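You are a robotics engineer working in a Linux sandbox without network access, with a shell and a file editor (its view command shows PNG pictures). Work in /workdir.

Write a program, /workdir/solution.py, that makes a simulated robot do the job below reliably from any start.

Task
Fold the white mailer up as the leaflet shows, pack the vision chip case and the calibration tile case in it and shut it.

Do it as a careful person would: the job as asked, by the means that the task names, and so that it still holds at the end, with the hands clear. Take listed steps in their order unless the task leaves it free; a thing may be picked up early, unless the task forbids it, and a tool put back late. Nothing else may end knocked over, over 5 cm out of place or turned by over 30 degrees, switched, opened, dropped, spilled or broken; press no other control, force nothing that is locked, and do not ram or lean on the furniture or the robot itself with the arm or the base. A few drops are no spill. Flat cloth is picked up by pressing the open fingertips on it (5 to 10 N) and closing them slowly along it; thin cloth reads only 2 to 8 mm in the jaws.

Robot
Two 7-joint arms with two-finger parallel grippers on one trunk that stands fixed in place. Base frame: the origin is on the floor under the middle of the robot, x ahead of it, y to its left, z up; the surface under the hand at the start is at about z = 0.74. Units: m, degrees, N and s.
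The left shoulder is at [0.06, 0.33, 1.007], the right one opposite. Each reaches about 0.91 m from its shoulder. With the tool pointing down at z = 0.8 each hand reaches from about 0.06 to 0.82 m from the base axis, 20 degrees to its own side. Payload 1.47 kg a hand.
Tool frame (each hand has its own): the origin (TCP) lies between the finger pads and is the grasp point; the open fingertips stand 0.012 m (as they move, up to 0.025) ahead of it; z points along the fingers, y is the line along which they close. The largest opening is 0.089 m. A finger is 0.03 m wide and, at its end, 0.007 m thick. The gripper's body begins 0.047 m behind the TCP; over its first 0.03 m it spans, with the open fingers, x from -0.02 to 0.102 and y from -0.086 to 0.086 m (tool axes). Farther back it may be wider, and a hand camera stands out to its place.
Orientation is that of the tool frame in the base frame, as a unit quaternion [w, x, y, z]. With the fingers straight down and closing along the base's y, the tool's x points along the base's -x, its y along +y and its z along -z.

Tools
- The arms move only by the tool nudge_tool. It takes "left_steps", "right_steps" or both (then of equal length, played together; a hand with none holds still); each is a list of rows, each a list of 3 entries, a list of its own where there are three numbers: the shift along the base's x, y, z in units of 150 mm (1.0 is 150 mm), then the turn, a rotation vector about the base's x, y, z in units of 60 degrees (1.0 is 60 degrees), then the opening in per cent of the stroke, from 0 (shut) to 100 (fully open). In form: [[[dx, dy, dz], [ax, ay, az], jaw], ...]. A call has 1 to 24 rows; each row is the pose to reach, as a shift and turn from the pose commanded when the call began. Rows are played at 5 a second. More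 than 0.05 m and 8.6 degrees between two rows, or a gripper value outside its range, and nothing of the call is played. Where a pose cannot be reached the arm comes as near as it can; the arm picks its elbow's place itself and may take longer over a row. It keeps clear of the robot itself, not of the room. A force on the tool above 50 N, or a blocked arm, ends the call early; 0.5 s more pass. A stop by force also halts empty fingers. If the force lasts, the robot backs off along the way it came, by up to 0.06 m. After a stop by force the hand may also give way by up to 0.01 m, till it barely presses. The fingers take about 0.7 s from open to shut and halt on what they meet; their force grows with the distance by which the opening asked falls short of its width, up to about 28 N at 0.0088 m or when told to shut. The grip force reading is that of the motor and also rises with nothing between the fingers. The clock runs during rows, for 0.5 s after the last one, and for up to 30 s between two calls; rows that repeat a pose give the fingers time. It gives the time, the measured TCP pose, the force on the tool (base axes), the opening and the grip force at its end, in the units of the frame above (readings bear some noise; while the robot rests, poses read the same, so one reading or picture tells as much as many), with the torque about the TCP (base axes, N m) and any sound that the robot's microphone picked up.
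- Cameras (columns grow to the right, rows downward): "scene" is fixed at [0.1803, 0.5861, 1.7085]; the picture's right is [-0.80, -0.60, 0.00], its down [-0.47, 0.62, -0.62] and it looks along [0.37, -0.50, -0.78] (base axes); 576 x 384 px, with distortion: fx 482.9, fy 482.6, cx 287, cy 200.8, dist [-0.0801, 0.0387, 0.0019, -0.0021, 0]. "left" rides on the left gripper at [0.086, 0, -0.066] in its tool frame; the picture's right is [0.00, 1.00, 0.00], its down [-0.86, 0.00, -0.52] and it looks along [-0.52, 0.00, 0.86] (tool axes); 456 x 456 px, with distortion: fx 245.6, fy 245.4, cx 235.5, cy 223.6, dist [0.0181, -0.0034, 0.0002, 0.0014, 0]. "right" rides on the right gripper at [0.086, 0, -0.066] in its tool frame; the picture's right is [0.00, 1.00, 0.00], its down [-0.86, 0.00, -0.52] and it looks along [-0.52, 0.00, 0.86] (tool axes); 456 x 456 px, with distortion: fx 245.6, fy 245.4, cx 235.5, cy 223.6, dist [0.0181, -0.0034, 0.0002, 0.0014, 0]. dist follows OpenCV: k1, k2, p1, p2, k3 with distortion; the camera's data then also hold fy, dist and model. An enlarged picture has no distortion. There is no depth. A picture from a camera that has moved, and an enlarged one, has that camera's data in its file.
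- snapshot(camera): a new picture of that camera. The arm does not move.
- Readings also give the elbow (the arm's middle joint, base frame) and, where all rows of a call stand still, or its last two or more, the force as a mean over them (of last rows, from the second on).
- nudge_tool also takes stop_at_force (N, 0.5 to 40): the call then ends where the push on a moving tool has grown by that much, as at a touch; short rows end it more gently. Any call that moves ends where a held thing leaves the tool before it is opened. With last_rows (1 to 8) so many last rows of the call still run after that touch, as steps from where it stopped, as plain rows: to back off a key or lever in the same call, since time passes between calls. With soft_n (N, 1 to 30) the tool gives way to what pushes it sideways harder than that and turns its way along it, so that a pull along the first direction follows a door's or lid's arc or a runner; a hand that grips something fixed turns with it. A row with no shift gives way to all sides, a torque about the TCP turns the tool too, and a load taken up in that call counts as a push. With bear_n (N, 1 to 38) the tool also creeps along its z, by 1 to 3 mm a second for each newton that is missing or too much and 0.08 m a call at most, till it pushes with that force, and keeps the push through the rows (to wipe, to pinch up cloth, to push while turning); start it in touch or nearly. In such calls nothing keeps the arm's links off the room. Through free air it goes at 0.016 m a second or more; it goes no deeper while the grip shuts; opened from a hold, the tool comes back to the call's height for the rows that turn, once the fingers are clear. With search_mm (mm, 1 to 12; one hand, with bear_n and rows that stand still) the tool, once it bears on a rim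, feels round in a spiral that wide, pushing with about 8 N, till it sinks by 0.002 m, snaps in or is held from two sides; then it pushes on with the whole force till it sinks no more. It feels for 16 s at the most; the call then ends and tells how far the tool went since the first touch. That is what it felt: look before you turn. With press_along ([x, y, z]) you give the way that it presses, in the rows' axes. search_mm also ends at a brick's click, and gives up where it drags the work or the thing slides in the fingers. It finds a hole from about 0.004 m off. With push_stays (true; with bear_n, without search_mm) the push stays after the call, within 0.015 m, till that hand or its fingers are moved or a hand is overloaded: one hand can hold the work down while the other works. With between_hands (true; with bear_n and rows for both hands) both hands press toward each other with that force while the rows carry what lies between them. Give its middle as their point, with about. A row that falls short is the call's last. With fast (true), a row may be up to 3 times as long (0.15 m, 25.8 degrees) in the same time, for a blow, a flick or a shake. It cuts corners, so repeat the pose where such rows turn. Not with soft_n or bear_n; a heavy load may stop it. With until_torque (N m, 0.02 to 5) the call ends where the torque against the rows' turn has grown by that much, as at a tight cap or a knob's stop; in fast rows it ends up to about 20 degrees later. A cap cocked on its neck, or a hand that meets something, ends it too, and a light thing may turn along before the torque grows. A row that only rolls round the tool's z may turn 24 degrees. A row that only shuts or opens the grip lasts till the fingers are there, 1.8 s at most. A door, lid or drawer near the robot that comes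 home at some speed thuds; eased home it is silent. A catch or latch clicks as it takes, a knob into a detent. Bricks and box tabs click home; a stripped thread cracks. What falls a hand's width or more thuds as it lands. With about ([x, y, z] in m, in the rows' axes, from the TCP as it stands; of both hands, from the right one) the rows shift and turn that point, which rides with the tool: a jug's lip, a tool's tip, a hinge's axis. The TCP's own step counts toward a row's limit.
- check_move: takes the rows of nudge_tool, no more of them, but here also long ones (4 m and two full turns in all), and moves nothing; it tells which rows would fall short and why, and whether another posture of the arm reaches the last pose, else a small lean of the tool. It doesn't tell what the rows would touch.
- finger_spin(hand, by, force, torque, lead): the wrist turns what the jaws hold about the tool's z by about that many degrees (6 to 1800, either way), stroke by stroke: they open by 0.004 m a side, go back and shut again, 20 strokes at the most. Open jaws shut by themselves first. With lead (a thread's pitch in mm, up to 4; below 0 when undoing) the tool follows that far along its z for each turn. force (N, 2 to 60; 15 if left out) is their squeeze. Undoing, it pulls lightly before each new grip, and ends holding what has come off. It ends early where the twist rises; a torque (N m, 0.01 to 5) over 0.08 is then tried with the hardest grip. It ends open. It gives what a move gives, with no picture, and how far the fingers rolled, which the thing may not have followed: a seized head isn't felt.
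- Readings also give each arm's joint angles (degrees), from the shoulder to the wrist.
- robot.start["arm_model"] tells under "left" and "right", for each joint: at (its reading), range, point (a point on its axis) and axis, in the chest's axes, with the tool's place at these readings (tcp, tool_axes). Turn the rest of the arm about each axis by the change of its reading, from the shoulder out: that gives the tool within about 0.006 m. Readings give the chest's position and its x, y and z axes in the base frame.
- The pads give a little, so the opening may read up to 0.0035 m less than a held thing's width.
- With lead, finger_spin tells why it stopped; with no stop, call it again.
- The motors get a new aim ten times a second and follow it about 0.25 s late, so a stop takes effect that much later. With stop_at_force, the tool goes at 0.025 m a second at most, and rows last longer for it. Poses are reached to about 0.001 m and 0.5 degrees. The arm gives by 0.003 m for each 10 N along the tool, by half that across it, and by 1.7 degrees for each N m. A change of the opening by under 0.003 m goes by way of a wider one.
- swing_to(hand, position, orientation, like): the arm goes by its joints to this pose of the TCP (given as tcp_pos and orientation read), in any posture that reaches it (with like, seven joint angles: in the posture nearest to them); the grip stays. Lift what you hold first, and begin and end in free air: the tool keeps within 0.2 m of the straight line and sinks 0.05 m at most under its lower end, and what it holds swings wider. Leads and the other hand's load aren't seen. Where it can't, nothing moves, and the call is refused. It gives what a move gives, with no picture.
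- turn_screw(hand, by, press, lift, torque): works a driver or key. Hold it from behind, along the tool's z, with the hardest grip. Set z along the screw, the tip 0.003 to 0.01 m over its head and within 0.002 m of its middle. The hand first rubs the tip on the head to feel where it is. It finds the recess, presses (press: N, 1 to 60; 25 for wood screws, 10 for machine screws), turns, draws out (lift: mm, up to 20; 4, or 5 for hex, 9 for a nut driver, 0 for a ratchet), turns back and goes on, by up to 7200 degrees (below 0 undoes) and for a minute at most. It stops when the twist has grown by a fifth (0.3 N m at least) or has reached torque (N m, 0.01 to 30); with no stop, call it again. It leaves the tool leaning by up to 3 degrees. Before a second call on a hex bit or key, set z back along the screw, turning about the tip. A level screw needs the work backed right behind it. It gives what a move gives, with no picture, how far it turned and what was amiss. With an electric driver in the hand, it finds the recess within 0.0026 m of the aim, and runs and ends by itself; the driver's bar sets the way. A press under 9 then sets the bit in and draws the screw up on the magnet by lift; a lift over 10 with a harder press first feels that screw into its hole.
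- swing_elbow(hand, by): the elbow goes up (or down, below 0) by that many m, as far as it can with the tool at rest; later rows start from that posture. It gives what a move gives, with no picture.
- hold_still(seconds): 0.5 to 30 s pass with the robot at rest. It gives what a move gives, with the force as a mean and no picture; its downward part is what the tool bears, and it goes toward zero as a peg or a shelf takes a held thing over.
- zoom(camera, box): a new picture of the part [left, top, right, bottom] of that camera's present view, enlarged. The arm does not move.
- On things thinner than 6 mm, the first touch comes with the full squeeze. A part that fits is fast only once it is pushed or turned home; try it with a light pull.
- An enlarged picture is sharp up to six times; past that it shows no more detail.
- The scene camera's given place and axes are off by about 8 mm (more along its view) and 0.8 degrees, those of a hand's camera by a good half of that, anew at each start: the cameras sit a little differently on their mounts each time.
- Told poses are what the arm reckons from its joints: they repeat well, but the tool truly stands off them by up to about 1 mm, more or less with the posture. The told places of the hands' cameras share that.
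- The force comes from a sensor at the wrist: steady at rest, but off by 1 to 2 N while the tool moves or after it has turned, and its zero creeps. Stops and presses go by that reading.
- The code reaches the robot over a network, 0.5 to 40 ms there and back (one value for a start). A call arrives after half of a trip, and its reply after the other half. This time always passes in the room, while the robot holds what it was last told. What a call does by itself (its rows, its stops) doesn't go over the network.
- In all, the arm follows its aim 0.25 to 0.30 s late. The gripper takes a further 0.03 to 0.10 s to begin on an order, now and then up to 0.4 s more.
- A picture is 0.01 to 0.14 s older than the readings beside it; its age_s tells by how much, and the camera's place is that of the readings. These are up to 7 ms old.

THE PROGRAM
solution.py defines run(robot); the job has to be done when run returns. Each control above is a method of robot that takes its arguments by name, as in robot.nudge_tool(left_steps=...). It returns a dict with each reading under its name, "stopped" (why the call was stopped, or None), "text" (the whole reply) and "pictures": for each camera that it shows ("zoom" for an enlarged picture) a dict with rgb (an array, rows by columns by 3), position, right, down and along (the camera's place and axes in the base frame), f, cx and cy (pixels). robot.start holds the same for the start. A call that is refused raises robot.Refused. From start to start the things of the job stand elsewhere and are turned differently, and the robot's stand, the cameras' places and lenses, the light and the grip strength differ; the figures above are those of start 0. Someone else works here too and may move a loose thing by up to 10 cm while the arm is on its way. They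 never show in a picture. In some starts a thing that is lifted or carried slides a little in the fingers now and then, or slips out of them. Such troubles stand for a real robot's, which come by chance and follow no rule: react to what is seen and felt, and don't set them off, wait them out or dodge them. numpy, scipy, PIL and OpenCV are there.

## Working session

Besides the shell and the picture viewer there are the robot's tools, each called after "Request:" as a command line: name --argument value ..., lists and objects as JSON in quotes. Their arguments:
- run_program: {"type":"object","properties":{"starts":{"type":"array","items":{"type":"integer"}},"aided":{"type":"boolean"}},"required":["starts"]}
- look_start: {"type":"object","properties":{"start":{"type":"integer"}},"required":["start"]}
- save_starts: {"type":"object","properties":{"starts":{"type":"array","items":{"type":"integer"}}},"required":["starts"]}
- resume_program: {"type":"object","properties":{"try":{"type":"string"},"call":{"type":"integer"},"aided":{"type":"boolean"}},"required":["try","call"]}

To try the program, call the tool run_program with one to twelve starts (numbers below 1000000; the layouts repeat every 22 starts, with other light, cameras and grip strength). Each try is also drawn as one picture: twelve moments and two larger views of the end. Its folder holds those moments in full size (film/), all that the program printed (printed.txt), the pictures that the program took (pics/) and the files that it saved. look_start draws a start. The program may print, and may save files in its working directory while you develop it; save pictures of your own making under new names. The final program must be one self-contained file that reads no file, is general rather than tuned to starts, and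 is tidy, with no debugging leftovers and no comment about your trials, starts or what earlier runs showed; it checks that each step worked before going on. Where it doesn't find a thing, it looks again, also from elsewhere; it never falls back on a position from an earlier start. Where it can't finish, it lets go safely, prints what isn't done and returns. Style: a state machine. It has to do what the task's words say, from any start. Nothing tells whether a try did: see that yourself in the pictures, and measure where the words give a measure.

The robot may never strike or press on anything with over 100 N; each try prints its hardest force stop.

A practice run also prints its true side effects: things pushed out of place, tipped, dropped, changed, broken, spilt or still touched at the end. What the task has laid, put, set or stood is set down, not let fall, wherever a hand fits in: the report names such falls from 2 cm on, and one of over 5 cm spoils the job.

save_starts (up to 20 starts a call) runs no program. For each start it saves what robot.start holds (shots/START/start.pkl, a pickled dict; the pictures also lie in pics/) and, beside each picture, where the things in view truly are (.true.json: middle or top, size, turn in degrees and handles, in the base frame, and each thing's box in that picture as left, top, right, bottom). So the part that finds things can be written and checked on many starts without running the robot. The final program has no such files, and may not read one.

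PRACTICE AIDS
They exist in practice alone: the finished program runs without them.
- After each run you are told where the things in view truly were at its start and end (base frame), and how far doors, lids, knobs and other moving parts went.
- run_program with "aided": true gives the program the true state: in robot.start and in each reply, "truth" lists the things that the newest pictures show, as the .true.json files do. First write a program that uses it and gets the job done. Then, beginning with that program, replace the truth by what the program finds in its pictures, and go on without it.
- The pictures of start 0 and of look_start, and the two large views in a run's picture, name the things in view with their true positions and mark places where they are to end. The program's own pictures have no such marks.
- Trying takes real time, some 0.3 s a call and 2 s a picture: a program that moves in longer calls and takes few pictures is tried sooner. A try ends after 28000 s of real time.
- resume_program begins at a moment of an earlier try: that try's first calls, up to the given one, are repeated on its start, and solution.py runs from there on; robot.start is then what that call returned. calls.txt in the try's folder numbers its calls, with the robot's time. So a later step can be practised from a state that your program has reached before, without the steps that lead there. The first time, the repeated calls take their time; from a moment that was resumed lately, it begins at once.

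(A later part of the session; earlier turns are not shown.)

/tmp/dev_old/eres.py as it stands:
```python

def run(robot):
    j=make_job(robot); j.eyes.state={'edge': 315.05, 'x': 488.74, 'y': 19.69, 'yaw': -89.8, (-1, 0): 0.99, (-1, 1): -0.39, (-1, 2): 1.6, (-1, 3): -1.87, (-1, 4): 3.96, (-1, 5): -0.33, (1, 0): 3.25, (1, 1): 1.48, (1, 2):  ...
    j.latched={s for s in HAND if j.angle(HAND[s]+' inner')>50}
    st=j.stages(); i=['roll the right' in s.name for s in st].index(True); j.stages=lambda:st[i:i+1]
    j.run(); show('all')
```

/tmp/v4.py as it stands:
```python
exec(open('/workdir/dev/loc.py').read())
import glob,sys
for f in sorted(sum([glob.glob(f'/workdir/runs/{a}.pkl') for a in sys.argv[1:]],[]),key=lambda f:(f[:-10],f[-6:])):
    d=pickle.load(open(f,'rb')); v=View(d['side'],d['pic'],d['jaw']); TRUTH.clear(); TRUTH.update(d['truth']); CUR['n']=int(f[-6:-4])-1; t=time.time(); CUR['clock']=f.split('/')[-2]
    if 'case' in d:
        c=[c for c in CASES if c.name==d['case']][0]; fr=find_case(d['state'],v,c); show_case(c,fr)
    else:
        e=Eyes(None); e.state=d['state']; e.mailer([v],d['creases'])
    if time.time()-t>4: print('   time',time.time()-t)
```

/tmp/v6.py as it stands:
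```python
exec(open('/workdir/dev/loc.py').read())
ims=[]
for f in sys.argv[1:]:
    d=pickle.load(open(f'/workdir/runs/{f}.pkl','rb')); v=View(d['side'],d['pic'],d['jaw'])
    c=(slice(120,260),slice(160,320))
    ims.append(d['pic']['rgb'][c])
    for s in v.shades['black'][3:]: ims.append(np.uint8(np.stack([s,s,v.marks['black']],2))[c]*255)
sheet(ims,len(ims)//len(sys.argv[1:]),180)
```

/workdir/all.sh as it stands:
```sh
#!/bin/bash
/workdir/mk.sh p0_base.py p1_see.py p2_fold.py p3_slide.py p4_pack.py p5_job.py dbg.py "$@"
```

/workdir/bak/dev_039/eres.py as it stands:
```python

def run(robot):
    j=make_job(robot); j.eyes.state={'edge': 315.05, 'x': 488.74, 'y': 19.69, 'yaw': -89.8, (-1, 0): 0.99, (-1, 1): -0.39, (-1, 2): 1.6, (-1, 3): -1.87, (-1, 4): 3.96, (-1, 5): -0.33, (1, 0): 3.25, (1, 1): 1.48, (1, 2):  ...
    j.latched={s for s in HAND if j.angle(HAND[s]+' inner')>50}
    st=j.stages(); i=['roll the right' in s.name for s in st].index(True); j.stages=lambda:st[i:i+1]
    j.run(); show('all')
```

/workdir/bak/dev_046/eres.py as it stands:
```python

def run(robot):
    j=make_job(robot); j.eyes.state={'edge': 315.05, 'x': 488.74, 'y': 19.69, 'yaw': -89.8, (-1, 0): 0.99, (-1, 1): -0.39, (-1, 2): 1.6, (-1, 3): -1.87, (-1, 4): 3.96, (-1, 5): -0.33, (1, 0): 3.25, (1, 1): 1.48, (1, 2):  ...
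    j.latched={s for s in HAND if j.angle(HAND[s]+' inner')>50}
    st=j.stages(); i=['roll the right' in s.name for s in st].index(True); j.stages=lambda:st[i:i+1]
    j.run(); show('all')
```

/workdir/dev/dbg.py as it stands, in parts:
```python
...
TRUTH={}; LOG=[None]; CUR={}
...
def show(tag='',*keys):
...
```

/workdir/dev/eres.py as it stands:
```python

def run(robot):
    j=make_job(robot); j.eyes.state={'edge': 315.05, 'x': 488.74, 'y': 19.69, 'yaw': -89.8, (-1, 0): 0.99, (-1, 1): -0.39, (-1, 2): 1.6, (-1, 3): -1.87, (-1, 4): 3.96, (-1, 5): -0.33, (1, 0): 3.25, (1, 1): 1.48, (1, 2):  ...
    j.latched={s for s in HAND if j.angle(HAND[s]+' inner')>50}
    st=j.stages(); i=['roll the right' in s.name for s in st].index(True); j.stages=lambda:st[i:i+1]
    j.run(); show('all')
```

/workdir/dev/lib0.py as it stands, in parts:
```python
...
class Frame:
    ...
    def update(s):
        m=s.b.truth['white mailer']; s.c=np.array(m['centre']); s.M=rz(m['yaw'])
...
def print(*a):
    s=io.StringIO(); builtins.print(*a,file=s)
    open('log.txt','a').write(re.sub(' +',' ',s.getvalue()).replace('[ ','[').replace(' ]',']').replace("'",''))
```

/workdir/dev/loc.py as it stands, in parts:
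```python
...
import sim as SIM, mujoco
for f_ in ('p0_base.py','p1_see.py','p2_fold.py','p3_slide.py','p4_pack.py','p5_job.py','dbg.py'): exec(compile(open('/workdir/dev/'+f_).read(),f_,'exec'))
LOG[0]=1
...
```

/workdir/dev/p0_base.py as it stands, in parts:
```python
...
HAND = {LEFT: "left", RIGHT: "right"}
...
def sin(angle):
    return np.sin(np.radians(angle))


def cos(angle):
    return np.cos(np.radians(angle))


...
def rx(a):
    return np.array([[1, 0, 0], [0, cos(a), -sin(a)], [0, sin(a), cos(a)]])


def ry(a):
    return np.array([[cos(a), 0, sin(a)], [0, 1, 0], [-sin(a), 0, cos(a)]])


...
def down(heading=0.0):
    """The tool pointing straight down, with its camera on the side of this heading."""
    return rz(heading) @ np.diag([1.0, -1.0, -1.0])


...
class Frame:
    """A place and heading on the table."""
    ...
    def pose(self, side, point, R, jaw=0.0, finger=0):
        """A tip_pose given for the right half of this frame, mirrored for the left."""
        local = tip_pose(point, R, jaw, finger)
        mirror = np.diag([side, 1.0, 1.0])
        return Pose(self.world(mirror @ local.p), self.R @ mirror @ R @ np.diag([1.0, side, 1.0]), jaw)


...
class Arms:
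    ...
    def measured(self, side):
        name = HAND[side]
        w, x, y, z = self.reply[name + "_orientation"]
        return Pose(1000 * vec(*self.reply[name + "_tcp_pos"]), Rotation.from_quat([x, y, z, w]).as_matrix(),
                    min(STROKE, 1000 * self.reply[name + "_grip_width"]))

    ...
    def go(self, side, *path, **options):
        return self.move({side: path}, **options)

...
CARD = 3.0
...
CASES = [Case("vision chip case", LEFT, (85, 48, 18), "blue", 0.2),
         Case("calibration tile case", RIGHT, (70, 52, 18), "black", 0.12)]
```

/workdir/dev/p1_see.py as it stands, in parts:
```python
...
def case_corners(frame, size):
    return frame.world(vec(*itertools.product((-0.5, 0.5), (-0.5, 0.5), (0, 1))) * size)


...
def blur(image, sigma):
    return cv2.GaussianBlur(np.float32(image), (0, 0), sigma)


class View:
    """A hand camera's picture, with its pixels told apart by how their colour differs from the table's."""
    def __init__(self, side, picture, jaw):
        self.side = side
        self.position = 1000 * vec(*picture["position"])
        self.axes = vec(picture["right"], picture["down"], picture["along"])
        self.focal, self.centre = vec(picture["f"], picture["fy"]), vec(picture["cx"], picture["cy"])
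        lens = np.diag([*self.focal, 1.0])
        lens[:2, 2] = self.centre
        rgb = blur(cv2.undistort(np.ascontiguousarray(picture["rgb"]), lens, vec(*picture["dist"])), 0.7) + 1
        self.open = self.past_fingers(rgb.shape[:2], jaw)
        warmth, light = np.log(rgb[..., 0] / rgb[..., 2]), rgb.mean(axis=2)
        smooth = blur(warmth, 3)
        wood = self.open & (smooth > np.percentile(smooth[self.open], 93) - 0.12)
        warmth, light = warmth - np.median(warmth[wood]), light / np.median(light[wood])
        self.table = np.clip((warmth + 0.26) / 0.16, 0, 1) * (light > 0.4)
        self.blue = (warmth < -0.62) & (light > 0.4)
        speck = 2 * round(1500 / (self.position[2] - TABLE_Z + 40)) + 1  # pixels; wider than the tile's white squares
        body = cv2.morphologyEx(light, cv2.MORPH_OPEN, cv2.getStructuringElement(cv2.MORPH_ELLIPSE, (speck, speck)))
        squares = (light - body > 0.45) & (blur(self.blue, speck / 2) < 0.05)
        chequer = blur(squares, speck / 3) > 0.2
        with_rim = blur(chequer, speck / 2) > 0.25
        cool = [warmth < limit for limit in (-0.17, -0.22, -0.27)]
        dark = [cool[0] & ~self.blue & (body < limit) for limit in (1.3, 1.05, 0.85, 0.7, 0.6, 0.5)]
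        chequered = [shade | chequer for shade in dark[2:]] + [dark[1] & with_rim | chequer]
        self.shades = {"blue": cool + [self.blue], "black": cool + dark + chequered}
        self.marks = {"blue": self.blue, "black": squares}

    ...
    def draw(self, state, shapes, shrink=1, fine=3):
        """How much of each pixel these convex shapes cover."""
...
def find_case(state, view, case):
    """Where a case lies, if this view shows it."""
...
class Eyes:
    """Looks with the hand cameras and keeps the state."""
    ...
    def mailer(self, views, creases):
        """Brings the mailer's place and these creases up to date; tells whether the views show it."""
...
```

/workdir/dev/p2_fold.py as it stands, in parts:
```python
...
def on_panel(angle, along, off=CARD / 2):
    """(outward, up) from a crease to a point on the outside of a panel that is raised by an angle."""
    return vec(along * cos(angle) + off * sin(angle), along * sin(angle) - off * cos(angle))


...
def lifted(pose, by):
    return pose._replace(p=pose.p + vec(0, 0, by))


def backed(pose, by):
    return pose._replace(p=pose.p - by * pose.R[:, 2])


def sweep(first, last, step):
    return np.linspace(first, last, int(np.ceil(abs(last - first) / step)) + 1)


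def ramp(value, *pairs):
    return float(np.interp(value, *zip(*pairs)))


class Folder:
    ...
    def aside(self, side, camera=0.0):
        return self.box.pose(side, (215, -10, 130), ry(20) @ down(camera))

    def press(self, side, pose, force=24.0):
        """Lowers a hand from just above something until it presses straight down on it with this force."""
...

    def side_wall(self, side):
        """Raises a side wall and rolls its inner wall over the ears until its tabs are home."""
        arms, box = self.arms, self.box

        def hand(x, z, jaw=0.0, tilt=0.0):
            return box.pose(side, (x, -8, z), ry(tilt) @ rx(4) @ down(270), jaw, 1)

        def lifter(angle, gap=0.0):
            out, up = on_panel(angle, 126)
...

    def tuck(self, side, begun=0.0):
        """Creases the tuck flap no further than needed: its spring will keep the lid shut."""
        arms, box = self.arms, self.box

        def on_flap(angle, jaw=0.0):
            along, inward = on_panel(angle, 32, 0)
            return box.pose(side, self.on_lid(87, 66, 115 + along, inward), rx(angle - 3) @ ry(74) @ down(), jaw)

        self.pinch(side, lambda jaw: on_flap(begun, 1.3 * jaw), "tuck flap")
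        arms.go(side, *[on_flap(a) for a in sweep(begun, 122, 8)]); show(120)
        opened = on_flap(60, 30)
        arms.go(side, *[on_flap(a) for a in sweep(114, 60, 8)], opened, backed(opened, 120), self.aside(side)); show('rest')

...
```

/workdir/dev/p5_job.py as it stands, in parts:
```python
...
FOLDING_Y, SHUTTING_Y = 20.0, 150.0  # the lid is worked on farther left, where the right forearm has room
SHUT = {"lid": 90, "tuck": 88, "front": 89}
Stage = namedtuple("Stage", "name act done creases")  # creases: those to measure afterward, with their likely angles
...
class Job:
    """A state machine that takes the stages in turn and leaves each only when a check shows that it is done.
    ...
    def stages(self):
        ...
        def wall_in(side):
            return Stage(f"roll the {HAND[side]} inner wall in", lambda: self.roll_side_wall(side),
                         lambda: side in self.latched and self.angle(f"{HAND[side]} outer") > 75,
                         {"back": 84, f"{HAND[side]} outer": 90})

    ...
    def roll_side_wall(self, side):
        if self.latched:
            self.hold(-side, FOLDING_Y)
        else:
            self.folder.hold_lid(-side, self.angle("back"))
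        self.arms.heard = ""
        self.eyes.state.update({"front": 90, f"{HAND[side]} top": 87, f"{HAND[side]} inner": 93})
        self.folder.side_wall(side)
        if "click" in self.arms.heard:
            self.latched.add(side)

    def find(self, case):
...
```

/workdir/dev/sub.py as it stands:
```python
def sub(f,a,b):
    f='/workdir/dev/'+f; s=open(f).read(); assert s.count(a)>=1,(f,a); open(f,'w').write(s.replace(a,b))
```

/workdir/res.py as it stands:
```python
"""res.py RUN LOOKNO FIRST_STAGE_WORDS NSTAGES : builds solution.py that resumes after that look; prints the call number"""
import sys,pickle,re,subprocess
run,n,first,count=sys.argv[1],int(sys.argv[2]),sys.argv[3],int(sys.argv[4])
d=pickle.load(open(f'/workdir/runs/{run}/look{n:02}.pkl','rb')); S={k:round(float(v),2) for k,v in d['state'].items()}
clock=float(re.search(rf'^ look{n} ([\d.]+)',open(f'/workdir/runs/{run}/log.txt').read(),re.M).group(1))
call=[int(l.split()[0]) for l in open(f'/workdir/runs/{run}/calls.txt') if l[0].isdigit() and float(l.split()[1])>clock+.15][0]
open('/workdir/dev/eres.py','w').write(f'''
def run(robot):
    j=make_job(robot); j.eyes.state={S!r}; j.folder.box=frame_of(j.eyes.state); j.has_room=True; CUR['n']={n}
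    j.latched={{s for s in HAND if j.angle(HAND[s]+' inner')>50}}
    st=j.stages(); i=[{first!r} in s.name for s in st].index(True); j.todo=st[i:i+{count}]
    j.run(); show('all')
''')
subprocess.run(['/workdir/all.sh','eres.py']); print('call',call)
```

```bash
cd /workdir; sed -i "s/v.shades\['black'\]\[3:\]/v.shades['black'][-2:]/; s/,180)/,240)/" /tmp/v6.py; python3 /tmp/v6.py 049_start24/case22 049_start24/case24 046_start23/case24; cat > /tmp/p.py <<'E'
exec(open('/workdir/dev/loc.py').read())
import glob
for f in sorted(glob.glob('/workdir/runs/04[069]*/case*.pkl')):
    d=pickle.load(open(f,'rb'))
    if 'tile' not in d['case'] or d['pic']['position'][2]<.95: continue
    v=View(d['side'],d['pic'],d['jaw']); t=d['truth'][d['case']]; F=Frame(t['centre'][0]*1000,t['centre'][1]*1000,t['yaw'])
    m=v.draw(d['state'],[case_corners(F,CASES[1].size)])>.5; share=v.marks['black'][m].mean()
    v.shades['black']=v.shades['black'][-1:]; fr=find_case(d['state'],v,CASES[1])
    if abs(F.y)<60 or share<.17: print(f[14:],'in' if abs(F.y)<60 else '',round(share,2),round(CUR['misfit'],2))
E
python3 /tmp/p.py
```

```text
040_start25/case24.pkl in 0.35 0.16
040_start28/case22.pkl in 0.36 0.11
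040_start29/case20.pkl  0.0 0.34
040_start29/case23.pkl in 0.34 0.16
040_start31/case23.pkl in 0.35 0.15
040_start32/case25.pkl in 0.36 0.14
046_start22/case20.pkl  0.04 0.16
046_start22/case23.pkl in 0.38 0.1
046_start23/case24.pkl in 0.22 0.46
046_start23/case26.pkl in 0.2 0.56
046_start26/case24.pkl in 0.38 0.13
046_start33/case23.pkl in 0.37 0.1
046_start34/case22.pkl in 0.34 0.15
046_start36/case22.pkl in 0.36 0.16
046_start37/case22.pkl in 0.34 0.18
046_start38/case22.pkl in 0.36 0.15
046_start39/case24.pkl in 0.36 0.14
046_start41/case26.pkl in 0.33 0.2
049_start24/case22.pkl in 0.28 0.28
049_start24/case24.pkl in 0.29 0.27
049_start24/case25.pkl in 0.24 0.35
049_start35/case23.pkl in 0.28 0.34
049_start45/case23.pkl in 0.32 0.23
049_start47/case22.pkl in 0.35 0.17
049_start51/case26.pkl in 0.34 0.21
```

View /workdir/view/a.png

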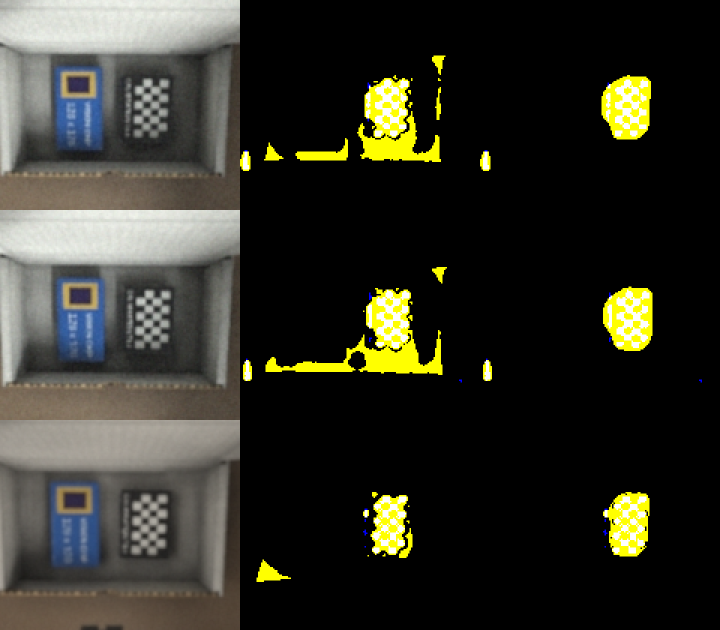

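Request:
resume_program --try "049_start30" --call 223 --aided true

```text
start 30: the program ran to its end; ended at 472 s after 7 calls; force stops 0; side effects: loan box front is still touched; loan box left side is still touched; loan box left inner is still touched; picture: runs/050_start30/film.png
truly, at the start (base frame, m): white mailer middle [0.57, 0.041, 0.741], turned -92.0 degrees; vision chip case middle [0.654, 0.415, 0.749], turned 53.0 degrees; white mailer inside top [0.574, 0.041, 0.743], turned -92.0 degrees; calibration tile case middle [0.701, -0.238, 0.749], turned 135.0 degrees
truly, at the end (base frame, m): white mailer middle [0.556, 0.022, 0.741], turned -90.0 degrees; vision chip case middle [0.654, 0.415, 0.749], turned 53.0 degrees; calibration tile case middle [0.622, -0.336, 0.749], turned 134.0 degrees; white mailer left inner wall middle [0.556, 0.119, 0.774], turned to 100.7 degrees (shut 90.0, open 0.0); white mailer left outer wall middle [0.556, 0.125, 0.772], turned to 90.3 degrees (shut 90.0, open 0.0); white mailer left wall top middle [0.556, 0.122, 0.803], turned to 79.7 degrees (shut 90.0, open 0.0); white mailer left back ear middle [0.59, 0.122, 0.771], turned to 89.8 degrees (shut 90.0, open 0.0); white mailer front wall middle [0.497, 0.023, 0.772], turned to 89.7 degrees (shut 90.0, open 0.0); white mailer right wall top middle [0.555, -0.078, 0.802], turned to 93.1 degrees (shut 90.0, open 0.0); white mailer right outer wall middle [0.555, -0.081, 0.772], turned to 89.6 degrees (shut 90.0, open 0.0); white mailer left lid wing middle [0.618, 0.137, 0.861], turned to 0.0 degrees (shut 90.0, open 0.0); white mailer back wall middle [0.616, 0.022, 0.772], turned to 88.3 degrees (shut 90.0, open 0.0);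 white mailer lid middle [0.618, 0.022, 0.86], turned to 0.5 degrees (shut 90.0, open 0.0); white mailer right lid wing middle [0.617, -0.092, 0.861], turned to 0.0 degrees (shut 90.0, open 0.0); white mailer tuck flap middle [0.619, 0.022, 0.944], turned to 0.2 degrees (shut 90.0, open 0.0)
truly, parts that move: white mailer left inner wall turns from 90 (shut) to 0 (open) degrees: 0 at the start, 0 to 111 on the way, 100.7 at the end; white mailer left front ear turns from 90 (shut) to 0 (open) degrees: -0 at the start, -31.7 to 161.1 on the way, 89.8 at the end; white mailer left wall top turns from 90 (shut) to 0 (open) degrees: 0 at the start, 0 to 99.4 on the way, 79.7 at the end; white mailer left outer wall turns from 90 (shut) to 0 (open) degrees: -0 at the start, -0 to 90.4 on the way, 90.3 at the end; white mailer right inner wall turns from 90 (shut) to 0 (open) degrees: 0 at the start, 0 to 105.4 on the way, 86.2 at the end; white mailer right wall top turns from 90 (shut) to 0 (open) degrees: 0 at the start, 0 to 99.6 on the way, 93.1 at the end; white mailer right front ear turns from 90 (shut) to 0 (open) degrees: -0 at the start, -31.7 to 160.4 on the way, 89.5 at the end; white mailer right outer wall turns from 90 (shut) to 0 (open) degrees: -0 at the start, -0 to 90.4 on the way, 89.6 at the end
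22 467.3 l[-100 -9 25]w10 F[-3.3 -0.8 8.7] r[39 -59 30]w3 F[0.6 0.1 7.2] @556,22,-90 front=90 lbe=90 lfe=90 li=111 lo=90 lt=69 rbe=90 rfe=90 ri=86 ro=90 rt=93
20 468.0 l[-100 -9 25]w10 F[-2.8 -0.7 10.1] r[39 -59 30]w3 F[0.6 0.5 6.8] @556,22,-90 
18 468.7 l[-100 -9 25]w10 F[-3.5 -2.5 13.4] r[39 -59 30]w3 F[0.5 0.8 6.4] @556,22,-90 li=108 lt=72
16 469.5 l[-100 -9 24]w10 F[-4 -3.7 15.9] r[39 -59 30]w3 F[0.3 0.8 6.7] @556,22,-90 li=101 lt=80
 ! 470.2 [heard: click, click]
14 470.2 l[-100 -9 24]w10 F[-5 -5.5 19.1] r[39 -59 30]w3 F[0 1.2 6.3] @556,22,-90 
12 470.9 l[-100 -8 22]w10 F[-4.8 -5.2 19.5] r[39 -59 30]w3 F[0 1 6.5] @556,22,-90 
10 471.7 l[-100 -7 20]w10 F[-5.1 -5 19.7] r[39 -59 30]w3 F[0.5 1 6.5] @556,22,-90
```

```bash
cd /workdir; python3 - <<'E'
exec(open('/workdir/dev/sub.py').read())
sub('p1_see.py','''        with_rim = blur(chequer, speck / 2) > 0.25
''','')
sub('p1_see.py','''        chequered = [shade | chequer for shade in dark[2:]] + [dark[1] & with_rim | chequer]
        self.shades = {"blue": cool + [self.blue], "black": cool + dark + chequered}
''','''        rims = [dark[0] & (blur(chequer, speck / 2) > limit) for limit in (0.2, 0.08, 0.02)]  # for a tile in shadow
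        self.shades = {"blue": cool + [self.blue], "black": cool + dark + [rim | chequer for rim in dark[2:] + rims]}
''')
s=open('/workdir/dev/p2_fold.py').read()
a=s.index('    def side_wall(self, side):'); b=s.index('    def tuck(self')
s=s[:a]+'''    def side_wall(self, side, curled_at=None):
        """Raises a side wall and rolls its inner wall over the ears; tells whether its tabs clicked home.

        A wall that has sprung back curled is taken up at the angle where it stands.
        """
        arms, box = self.arms, self.box

        def hand(x, z, jaw=0.0, tilt=0.0):
            return box.pose(side, (x, -8, z), ry(tilt) @ rx(4) @ down(270), jaw, 1)

        def lifter(angle, gap=0.0):
            out, up = on_panel(angle, 126)
            return hand(103.2 + out + 18 + gap, up - 22)

        def roller(angle, outer=90.0):
            """One finger rolls the inner wall over by this angle while the other keeps the outer wall up.

            The tabs have to slide over the floor, so the last of the way leads a little upward.
            """
            along, off = ramp(angle, (25, 35), (80, 44), (120, 47)), ramp(angle, (0, 19), (25, 10), (90, 1.5))
            up, inward = on_panel(min(90, 0.7 * angle), 6.6, 0) + on_panel(angle, along, off)
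            up, tilt = max(up, -41.7), ramp(angle, (25, 0), (75, 12), (95, 12), (150, -10))
            jaw = (inward + CARD / 2) * cos(tilt) + up * sin(tilt) + ramp(angle, (110, 8), (160, 2), (180, 0))
            out, height = on_panel(outer, 61.2 + up, -inward)
            return hand(103.2 + out, CARD / 2 + height, max(jaw, 0), tilt + 90 - outer)

        over = [box.pose(side, (170, -25, 150), down(camera)) for camera in (20, 140, 260)]
        if curled_at is None:
            arms.go(side, *over, lifted(lifter(40, 4), 70), lifter(40, 4))
            arms.go(side, *[lifter(a) for a in sweep(46, 90, 8)]); show(90)
            arms.go(side, *[roller(a) for a in sweep(8, 102, 6)]); show('flat')
        else:
            arms.go(side, *over, backed(roller(84, curled_at), 60), roller(84, curled_at)); show('curled')
            arms.go(side, *[roller(84, a) for a in sweep(curled_at, 90, 6)], roller(93), roller(102)); show('flat')
        arms.heard = ""
        for angle in sweep(112, 180, 10):
            arms.go(side, roller(angle)); show(round(angle))
        for _ in range(4):
            arms.go(side, roller(180)._replace(jaw=0)); show('squeeze')
            arms.go(side, hand(100, 24), hand(100, 24)); show('upright')
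            if arms.measured(side).jaw < 12:
                arms.go(side, *[hand(100, z)._replace(jaw=6) for z in (22, 22, 22, 10)], step=2); show('drawn')
            if "click" in arms.heard:
                break
        arms.go(side, hand(100, 20)._replace(jaw=6), hand(88, 24, 24), hand(88, 76, 24), hand(98, 76)); show('open')
        self.press(side, hand(98, 66)); show('home')
        arms.go(side, hand(98, 100), *over[::-1], self.aside(side)); show('rest')
        return "click" in arms.heard

'''+s[b:]
open('/workdir/dev/p2_fold.py','w').write(s)
sub('p5_job.py','''        self.arms.heard = ""
        self.eyes.state.update({"front": 90, f"{HAND[side]} top": 87, f"{HAND[side]} inner": 93})
        self.folder.side_wall(side)
        if "click" in self.arms.heard:
            self.latched.add(side)
''','''        self.eyes.state.update(front=90)
        outer, top, inner = (self.angle(f"{HAND[side]} {part}") for part in SIDE_WALL)
        if self.folder.side_wall(side, min(outer, 90) if top + inner > 70 else None):
            self.latched.add(side)
''')
sub('p5_job.py','''{"back": 84, f"{HAND[side]} outer": 90})''','''{"back": 84, **{f"{HAND[side]} {part}": 90 for part in SIDE_WALL}})''')
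sub('p5_job.py','''SHUT = {''','''SIDE_WALL = ("outer", "top", "inner")
SHUT = {''')
E
cat > /tmp/p.py <<'E'
exec(open('/workdir/dev/loc.py').read())
import glob
for f in sorted(glob.glob('/workdir/runs/049_start[34]*/look*.pkl')):
    d=pickle.load(open(f,'rb')); k=[k for k in d['creases'] if 'outer' in k]
    if not k: continue
    h=k[0].split()[0]; v=View(d['side'],d['pic'],d['jaw']); TRUTH.clear(); TRUTH.update(d['truth']); CUR['n']=int(f[-6:-4])-1; CUR['clock']=f.split('/')[-2]
    e=Eyes(None); e.state={**d['state'],h+' outer':47,h+' top':0,h+' inner':0}; e.mailer([v],{'back':84,**{f'{h} {p}':90 for p in SIDE_WALL}})
E
python3 /tmp/p.py | sed 's/\[[^]]*\] err//'; python3 /tmp/v4.py '039*/case*' '040*/case*' '046*/case*' > /tmp/after2.txt 2>&1; diff /tmp/after.txt /tmp/after2.txt | grep "^>" | head -30; echo; python3 /tmp/v4.py '049*24/case*' | grep black
```

```text
 look11 049_start30  [-0.8 -1.2 -0] mis0.001 back=67/66 ro=46/45 rt=1/1 ri=1/1
 look12 049_start30  [-0.6 -2 -0.2] mis0.001 back=90/90 ro=89/90 rt=90/93 ri=90/86
 look13 049_start30  [1.2 -2.2 0.6] mis0.005 back=89/88 lo=49/46 lt=-4/1 li=0/1
 look14 049_start30  [0.5 -1.7 0.3] mis0.001 back=89/88 lo=89/90 lt=90/70 li=90/109
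 look15 049_start30  [-0.3 -2.1 0.2] mis0.002 back=89/88 lo=50/52 lt=89/50 li=90/67
 look16 049_start30  [0.2 -2.1 0.2] mis0.005 back=89/88 lo=33/38 lt=59/45 li=89/54
 look17 049_start30  [0.3 -2 0.6] mis0.008 back=88/88 lo=30/38 lt=87/50 li=90/62
 look12 049_start35  [-1.6 -0.5 0.3] mis0.001 back=67/66 ro=43/45 rt=4/1 ri=3/1
 look13 049_start35  [-1 0.1 -0.1] mis0.001 back=90/89 ro=88/90 rt=91/94 ri=90/86
 look14 049_start35  [-0.1 -0.7 0.2] mis0.003 back=90/89 lo=50/45 lt=-6/1 li=-2/1
 look15 049_start35  [0.6 -0.8 0.4] mis0.001 back=90/89 lo=88/90 lt=90/93 li=90/86
 look12 049_start45  [0.3 -0.2 -0.1] mis0.001 back=67/66 ro=45/45 rt=2/1 ri=5/1
 look13 049_start45  [0.9 -0.3 0.4] mis0.001 back=90/89 ro=89/90 rt=90/93 ri=90/86
 look14 049_start45  [3.1 -0.6 0.5] mis0.004 back=89/88 lo=50/45 lt=-5/1 li=0/1
 look15 049_start45  [3.3 0 -0] mis0.002 back=89/88 lo=89/90 lt=90/93 li=90/86
 look11 049_start47  [-0.5 1.5 0.1] mis0.001 back=68/67 ro=49/46 rt=-1/1 ri=-3/1
 look12 049_start47  [-0.1 1.4 -0.1] mis0.001 back=91/90 ro=88/90 rt=90/94 ri=90/86
 look13 049_start47  [0.4 1.1 0.5] mis0.003 back=90/89 lo=46/45 lt=-2/1 li=3/1
 look14 049_start47  [1.2 1.2 0] mis0.001 back=90/89 lo=89/90 lt=90/92 li=90/88
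>  case4 black mis0.05 [643.7 -190.3 49.8] err [-0.3 1.7 1.8]
>  case4 black mis0.04 [659.3 -228.2 51.7] err [1.3 1.8 -1.3]

 case3 black mis0.09 [560.1 -303.1 176.1] err [0.1 0.9 0.1]
 case4 black mis0.02 [558.5 -305.8 176.8] err [-1.5 -1.8 0.8]
 case19 black mis0.06 [517 -335.1 176.7] err [0 -0.1 0.7]
 case20 black mis0.05 [515.4 -337.5 175.6] err [-1.6 -2.5 -0.4]
 case22 black mis0.10 [490 -16.3 -1] err [-1 -0.3 0]
 case24 black mis0.11 [490.2 -17 2.8] err [-0.8 -1 3.8]
 case25 black mis0.09 [493.9 -11 -3.6] err [2.9 5 -2.6]
```

```bash
cd /workdir; python3 res.py 049_start30 15 "roll the left" 1; sed -i "s/j.latched=.*/j.latched={RIGHT}; LOG[0]=2/" dev/eres.py; ./all.sh eres.py
```

```text
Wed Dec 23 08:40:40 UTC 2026
call 266
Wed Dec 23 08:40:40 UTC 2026
```

Request:
resume_program --try "049_start30" --call 266 --aided true

```text
start 30: the program ran to its end; ended at 597 s after 32 calls; force stops 0; side effects: none; picture: runs/051_start30/film.png
truly, at the start (base frame, m): white mailer middle [0.57, 0.041, 0.741], turned -92.0 degrees; vision chip case middle [0.654, 0.415, 0.749], turned 53.0 degrees; white mailer inside top [0.574, 0.041, 0.743], turned -92.0 degrees; calibration tile case middle [0.701, -0.238, 0.749], turned 135.0 degrees
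truly, at the end (base frame, m): white mailer middle [0.555, 0.022, 0.741], turned -90.0 degrees; vision chip case middle [0.654, 0.415, 0.749], turned 53.0 degrees; white mailer inside top [0.559, 0.022, 0.743], turned -90.0 degrees; calibration tile case middle [0.622, -0.336, 0.749], turned 134.0 degrees; white mailer left lid wing middle [0.617, 0.137, 0.861], turned to 0.0 degrees (shut 90.0, open 0.0); white mailer right lid wing middle [0.618, -0.092, 0.861], turned to 0.0 degrees (shut 90.0, open 0.0); white mailer left wall top middle [0.555, 0.122, 0.802], turned to 92.8 degrees (shut 90.0, open 0.0); white mailer tuck flap middle [0.62, 0.022, 0.944], turned to 0.2 degrees (shut 90.0, open 0.0); white mailer left outer wall middle [0.555, 0.126, 0.772], turned to 89.5 degrees (shut 90.0, open 0.0); white mailer left inner wall middle [0.555, 0.118, 0.772], turned to 86.5 degrees (shut 90.0, open 0.0); white mailer right wall top middle [0.555, -0.078, 0.802], turned to 93.0 degrees (shut 90.0, open 0.0); white mailer left back ear middle [0.588, 0.122, 0.772], turned to 89.5 degrees (shut 90.0, open 0.0); white mailer lid middle [0.618, 0.022, 0.86], turned to 0.4 degrees (shut 90.0, open 0.0); white mailer right outer wall middle [0.555, -0.081, 0.772], turned to 89.5 degrees (shut 90.0, open 0.0); white mailer right inner wall middle [0.555, -0.074, 0.772], turned to 86.3 degrees (shut 90.0, open 0.0); white mailer front wall middle [0.496, 0.022, 0.772], turned to 89.9 degrees (shut 90.0, open 0.0)
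truly, parts that move: white mailer left wall top turns from 90 (shut) to 0 (open) degrees: 69 at the start, 49.7 to 94 on the way, 92.8 at the end; white mailer left inner wall turns from 90 (shut) to 0 (open) degrees: 111 at the start, 64.1 to 118.6 on the way, 86.5 at the end; white mailer left outer wall turns from 90 (shut) to 0 (open) degrees: 90.2 at the start, 51.4 to 90.4 on the way, 89.5 at the end; white mailer left front ear turns from 90 (shut) to 0 (open) degrees: 89.7 at the start, 88.8 to 90.6 on the way, 89.5 at the end; white mailer left back ear turns from 90 (shut) to 0 (open) degrees: 89.7 at the start, 85.4 to 90.2 on the way, 89.5 at the end; white mailer front wall turns from 90 (shut) to 0 (open) degrees: 89.8 at the start, 89.7 to 90.1 on the way, 89.9 at the end; white mailer right wall top turns from 90 (shut) to 0 (open) degrees: 93.1 at the start, 93 to 93.1 on the way, 93 at the end; white mailer right outer wall turns from 90 (shut) to 0 (open) degrees: 89.6 at the start, 89.5 to 89.6 on the way, 89.5 at the end
== roll the left inner wall in -6.0 -5.0
pinch 546.3 l[-213 -11 130] F[0 0.2 0.4] r[39 -59 32]w3 F[-0.2 -0.1 -0.2] @553,21,-90 back=88 front=90 lbe=85 lfe=90 li=67 lo=52 lt=50 ro=90 rt=93
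hold 547.3 l[-212 -11 130] F[0.1 0.2 0.7] r[40 -58 32]w3 F[1.3 -1.6 8.8] @555,23,-90 
curled 555.1 l[-126 -9 65]w60 F[-0.2 0.3 0.4] r[40 -59 31]w3 F[-0.3 -0.1 6.9] @556,23,-90 
flat 558.2 l[-79 -9 53]w59 F[-1 1 0.3] r[39 -59 31]w3 F[1.3 -0.8 7.4] @556,22,-90 lbe=89 lo=85
112 559.5 l[-80 -9 46]w58 F[-1.4 1.4 0.4] r[39 -59 31]w3 F[1.3 -1.1 7.3] @556,22,-90 
122 560.2 l[-82 -10 40]w55 F[-0.6 0.7 -0.1] r[39 -58 31]w3 F[0.4 -0.3 6.9] @556,22,-90 lt=56
131 561.5 l[-84 -10 35]w51 F[-0.4 0.6 -0.1] r[39 -58 31]w3 F[0.5 -0.4 7.1] @556,22,-90 li=72 lt=61
141 562.7 l[-87 -9 30]w47 F[-0.1 0.7 1] r[39 -58 31]w3 F[1.5 -0.8 7.3] @556,22,-90 li=76 lo=88 lt=64
151 563.6 l[-91 -10 26]w45 F[0.4 0.8 0.3] r[39 -58 31]w3 F[1.1 -1.4 7.9] @556,22,-90 li=80 lt=69
161 564.9 l[-94 -9 25]w34 F[-0.8 1.1 1.7] r[39 -58 31]w3 F[1.1 -0.6 6.5] @556,22,-90 li=85 lo=90 lt=72
170 566.2 l[-98 -9 25]w23 F[-2.1 2.2 2.3] r[40 -58 31]w3 F[1.1 -0.7 6.9] @556,22,-90 li=94 lt=75
180 567.4 l[-101 -9 25]w16 F[-2.1 2.3 4.5] r[40 -58 31]w3 F[1.5 -0.8 7.2] @556,22,-90 li=109 lt=69
squeeze 568.9 l[-102 -9 25]w14 F[-4.2 1.6 4.7] r[39 -59 31]w3 F[1.8 -0.6 6.9] @557,21,-90 
upright 570.5 l[-100 -9 25]w9 F[-2.5 1.7 2.7] r[39 -58 31]w3 F[2.4 -1.2 7.3] @556,21,-90 li=119 lt=61
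 ! 572.9 [heard: click, click]
drawn 572.9 l[-99 -8 21]w9 F[-7 -4.2 22.2] r[39 -58 31]w3 F[2.1 -0.2 6.6] @556,21,-90 li=100 lt=80
open 575.0 l[-96 -9 77] F[0.1 0.3 0.1] r[39 -58 31]w3 F[0.3 0.3 5.7] @556,22,-90 
 press [0 0 -3] [-2.1 0.9 5.4]
 press [-0.6 0.3 -6] [-1.9 0.9 9.3]
 press [-1.2 0.5 -9] [-3.6 2.2 14.4]
 press [-2.2 1.2 -11.8] [-2.6 0.6 16.9]
 press [-3 1.4 -13.9] [-3 2.5 22.1]
home 579.4 l[-95 -10 64] F[-2.3 -2.2 22.1] r[39 -59 31]w3 F[0.3 0.4 5.7] @556,22,-90 li=86 lt=94
rest 584.3 l[-212 -11 131] F[0 0.5 0] r[40 -59 31]w3 F[0.4 0.1 5.9] @556,23,-90 
 look16 590.6 [556.3 20.4 -89.6] err [1.3 -1.6 0.4] mis0.001 back=89/88 lo=89/90 lt=91/93 li=90/86
The mailer is folded, packed and shut.
all 596.6 l[-308 -55 321] F[0.5 0.4 0.6] r[352 -55 320] F[-0.4 0.5 -0.7] @555,22,-90 back=88? front=90 lbe=90 lfe=90? li=86 lo=90 lt=93 lw=0 lid=0 ri=86 ro=90 rt=93 rw=0 tuck=0
```

```bash
cd /workdir
cat > /tmp/jt.py <<'E'
import glob,sys,re,collections
for f in sorted(glob.glob(f'/workdir/runs/{sys.argv[1]}*/joints.txt')):
    edge=int(re.search(r'edge=(\d+)',open(f.replace('joints','log')).read()).group(1)); W=collections.OrderedDict()
    for l in open(f):
        t,st,L,R,e=eval(l)
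        if e[0]>.12 and e[1]<-.350:
            if st not in W or e[1]<W[st][1][1]: W[st]=(t,e,R[2])
    print(f[14:26],edge,'; '.join(f"{' '.join(k.split()[:1]+k.split()[2:4])} t{t:.0f} ({e[0]*1000:.0f},{e[1]*1000:.0f}) j3={j:.0f}" for k,(t,e,j) in W.items()))
E
python3 /tmp/jt.py 049
```

```text
049_start24/ 316 
049_start30/ 466 move cases out t69 (259,-352) j3=9
049_start35/ 366 pack calibration tile t602 (283,-373) j3=-106
049_start45/ 368 
049_start47/ 367 
049_start51/ 368 
```

```bash
cd /workdir; ./all.sh; rm -rf bak/dev_052; cp -r dev bak/dev_052
```

```text
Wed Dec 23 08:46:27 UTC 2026
```

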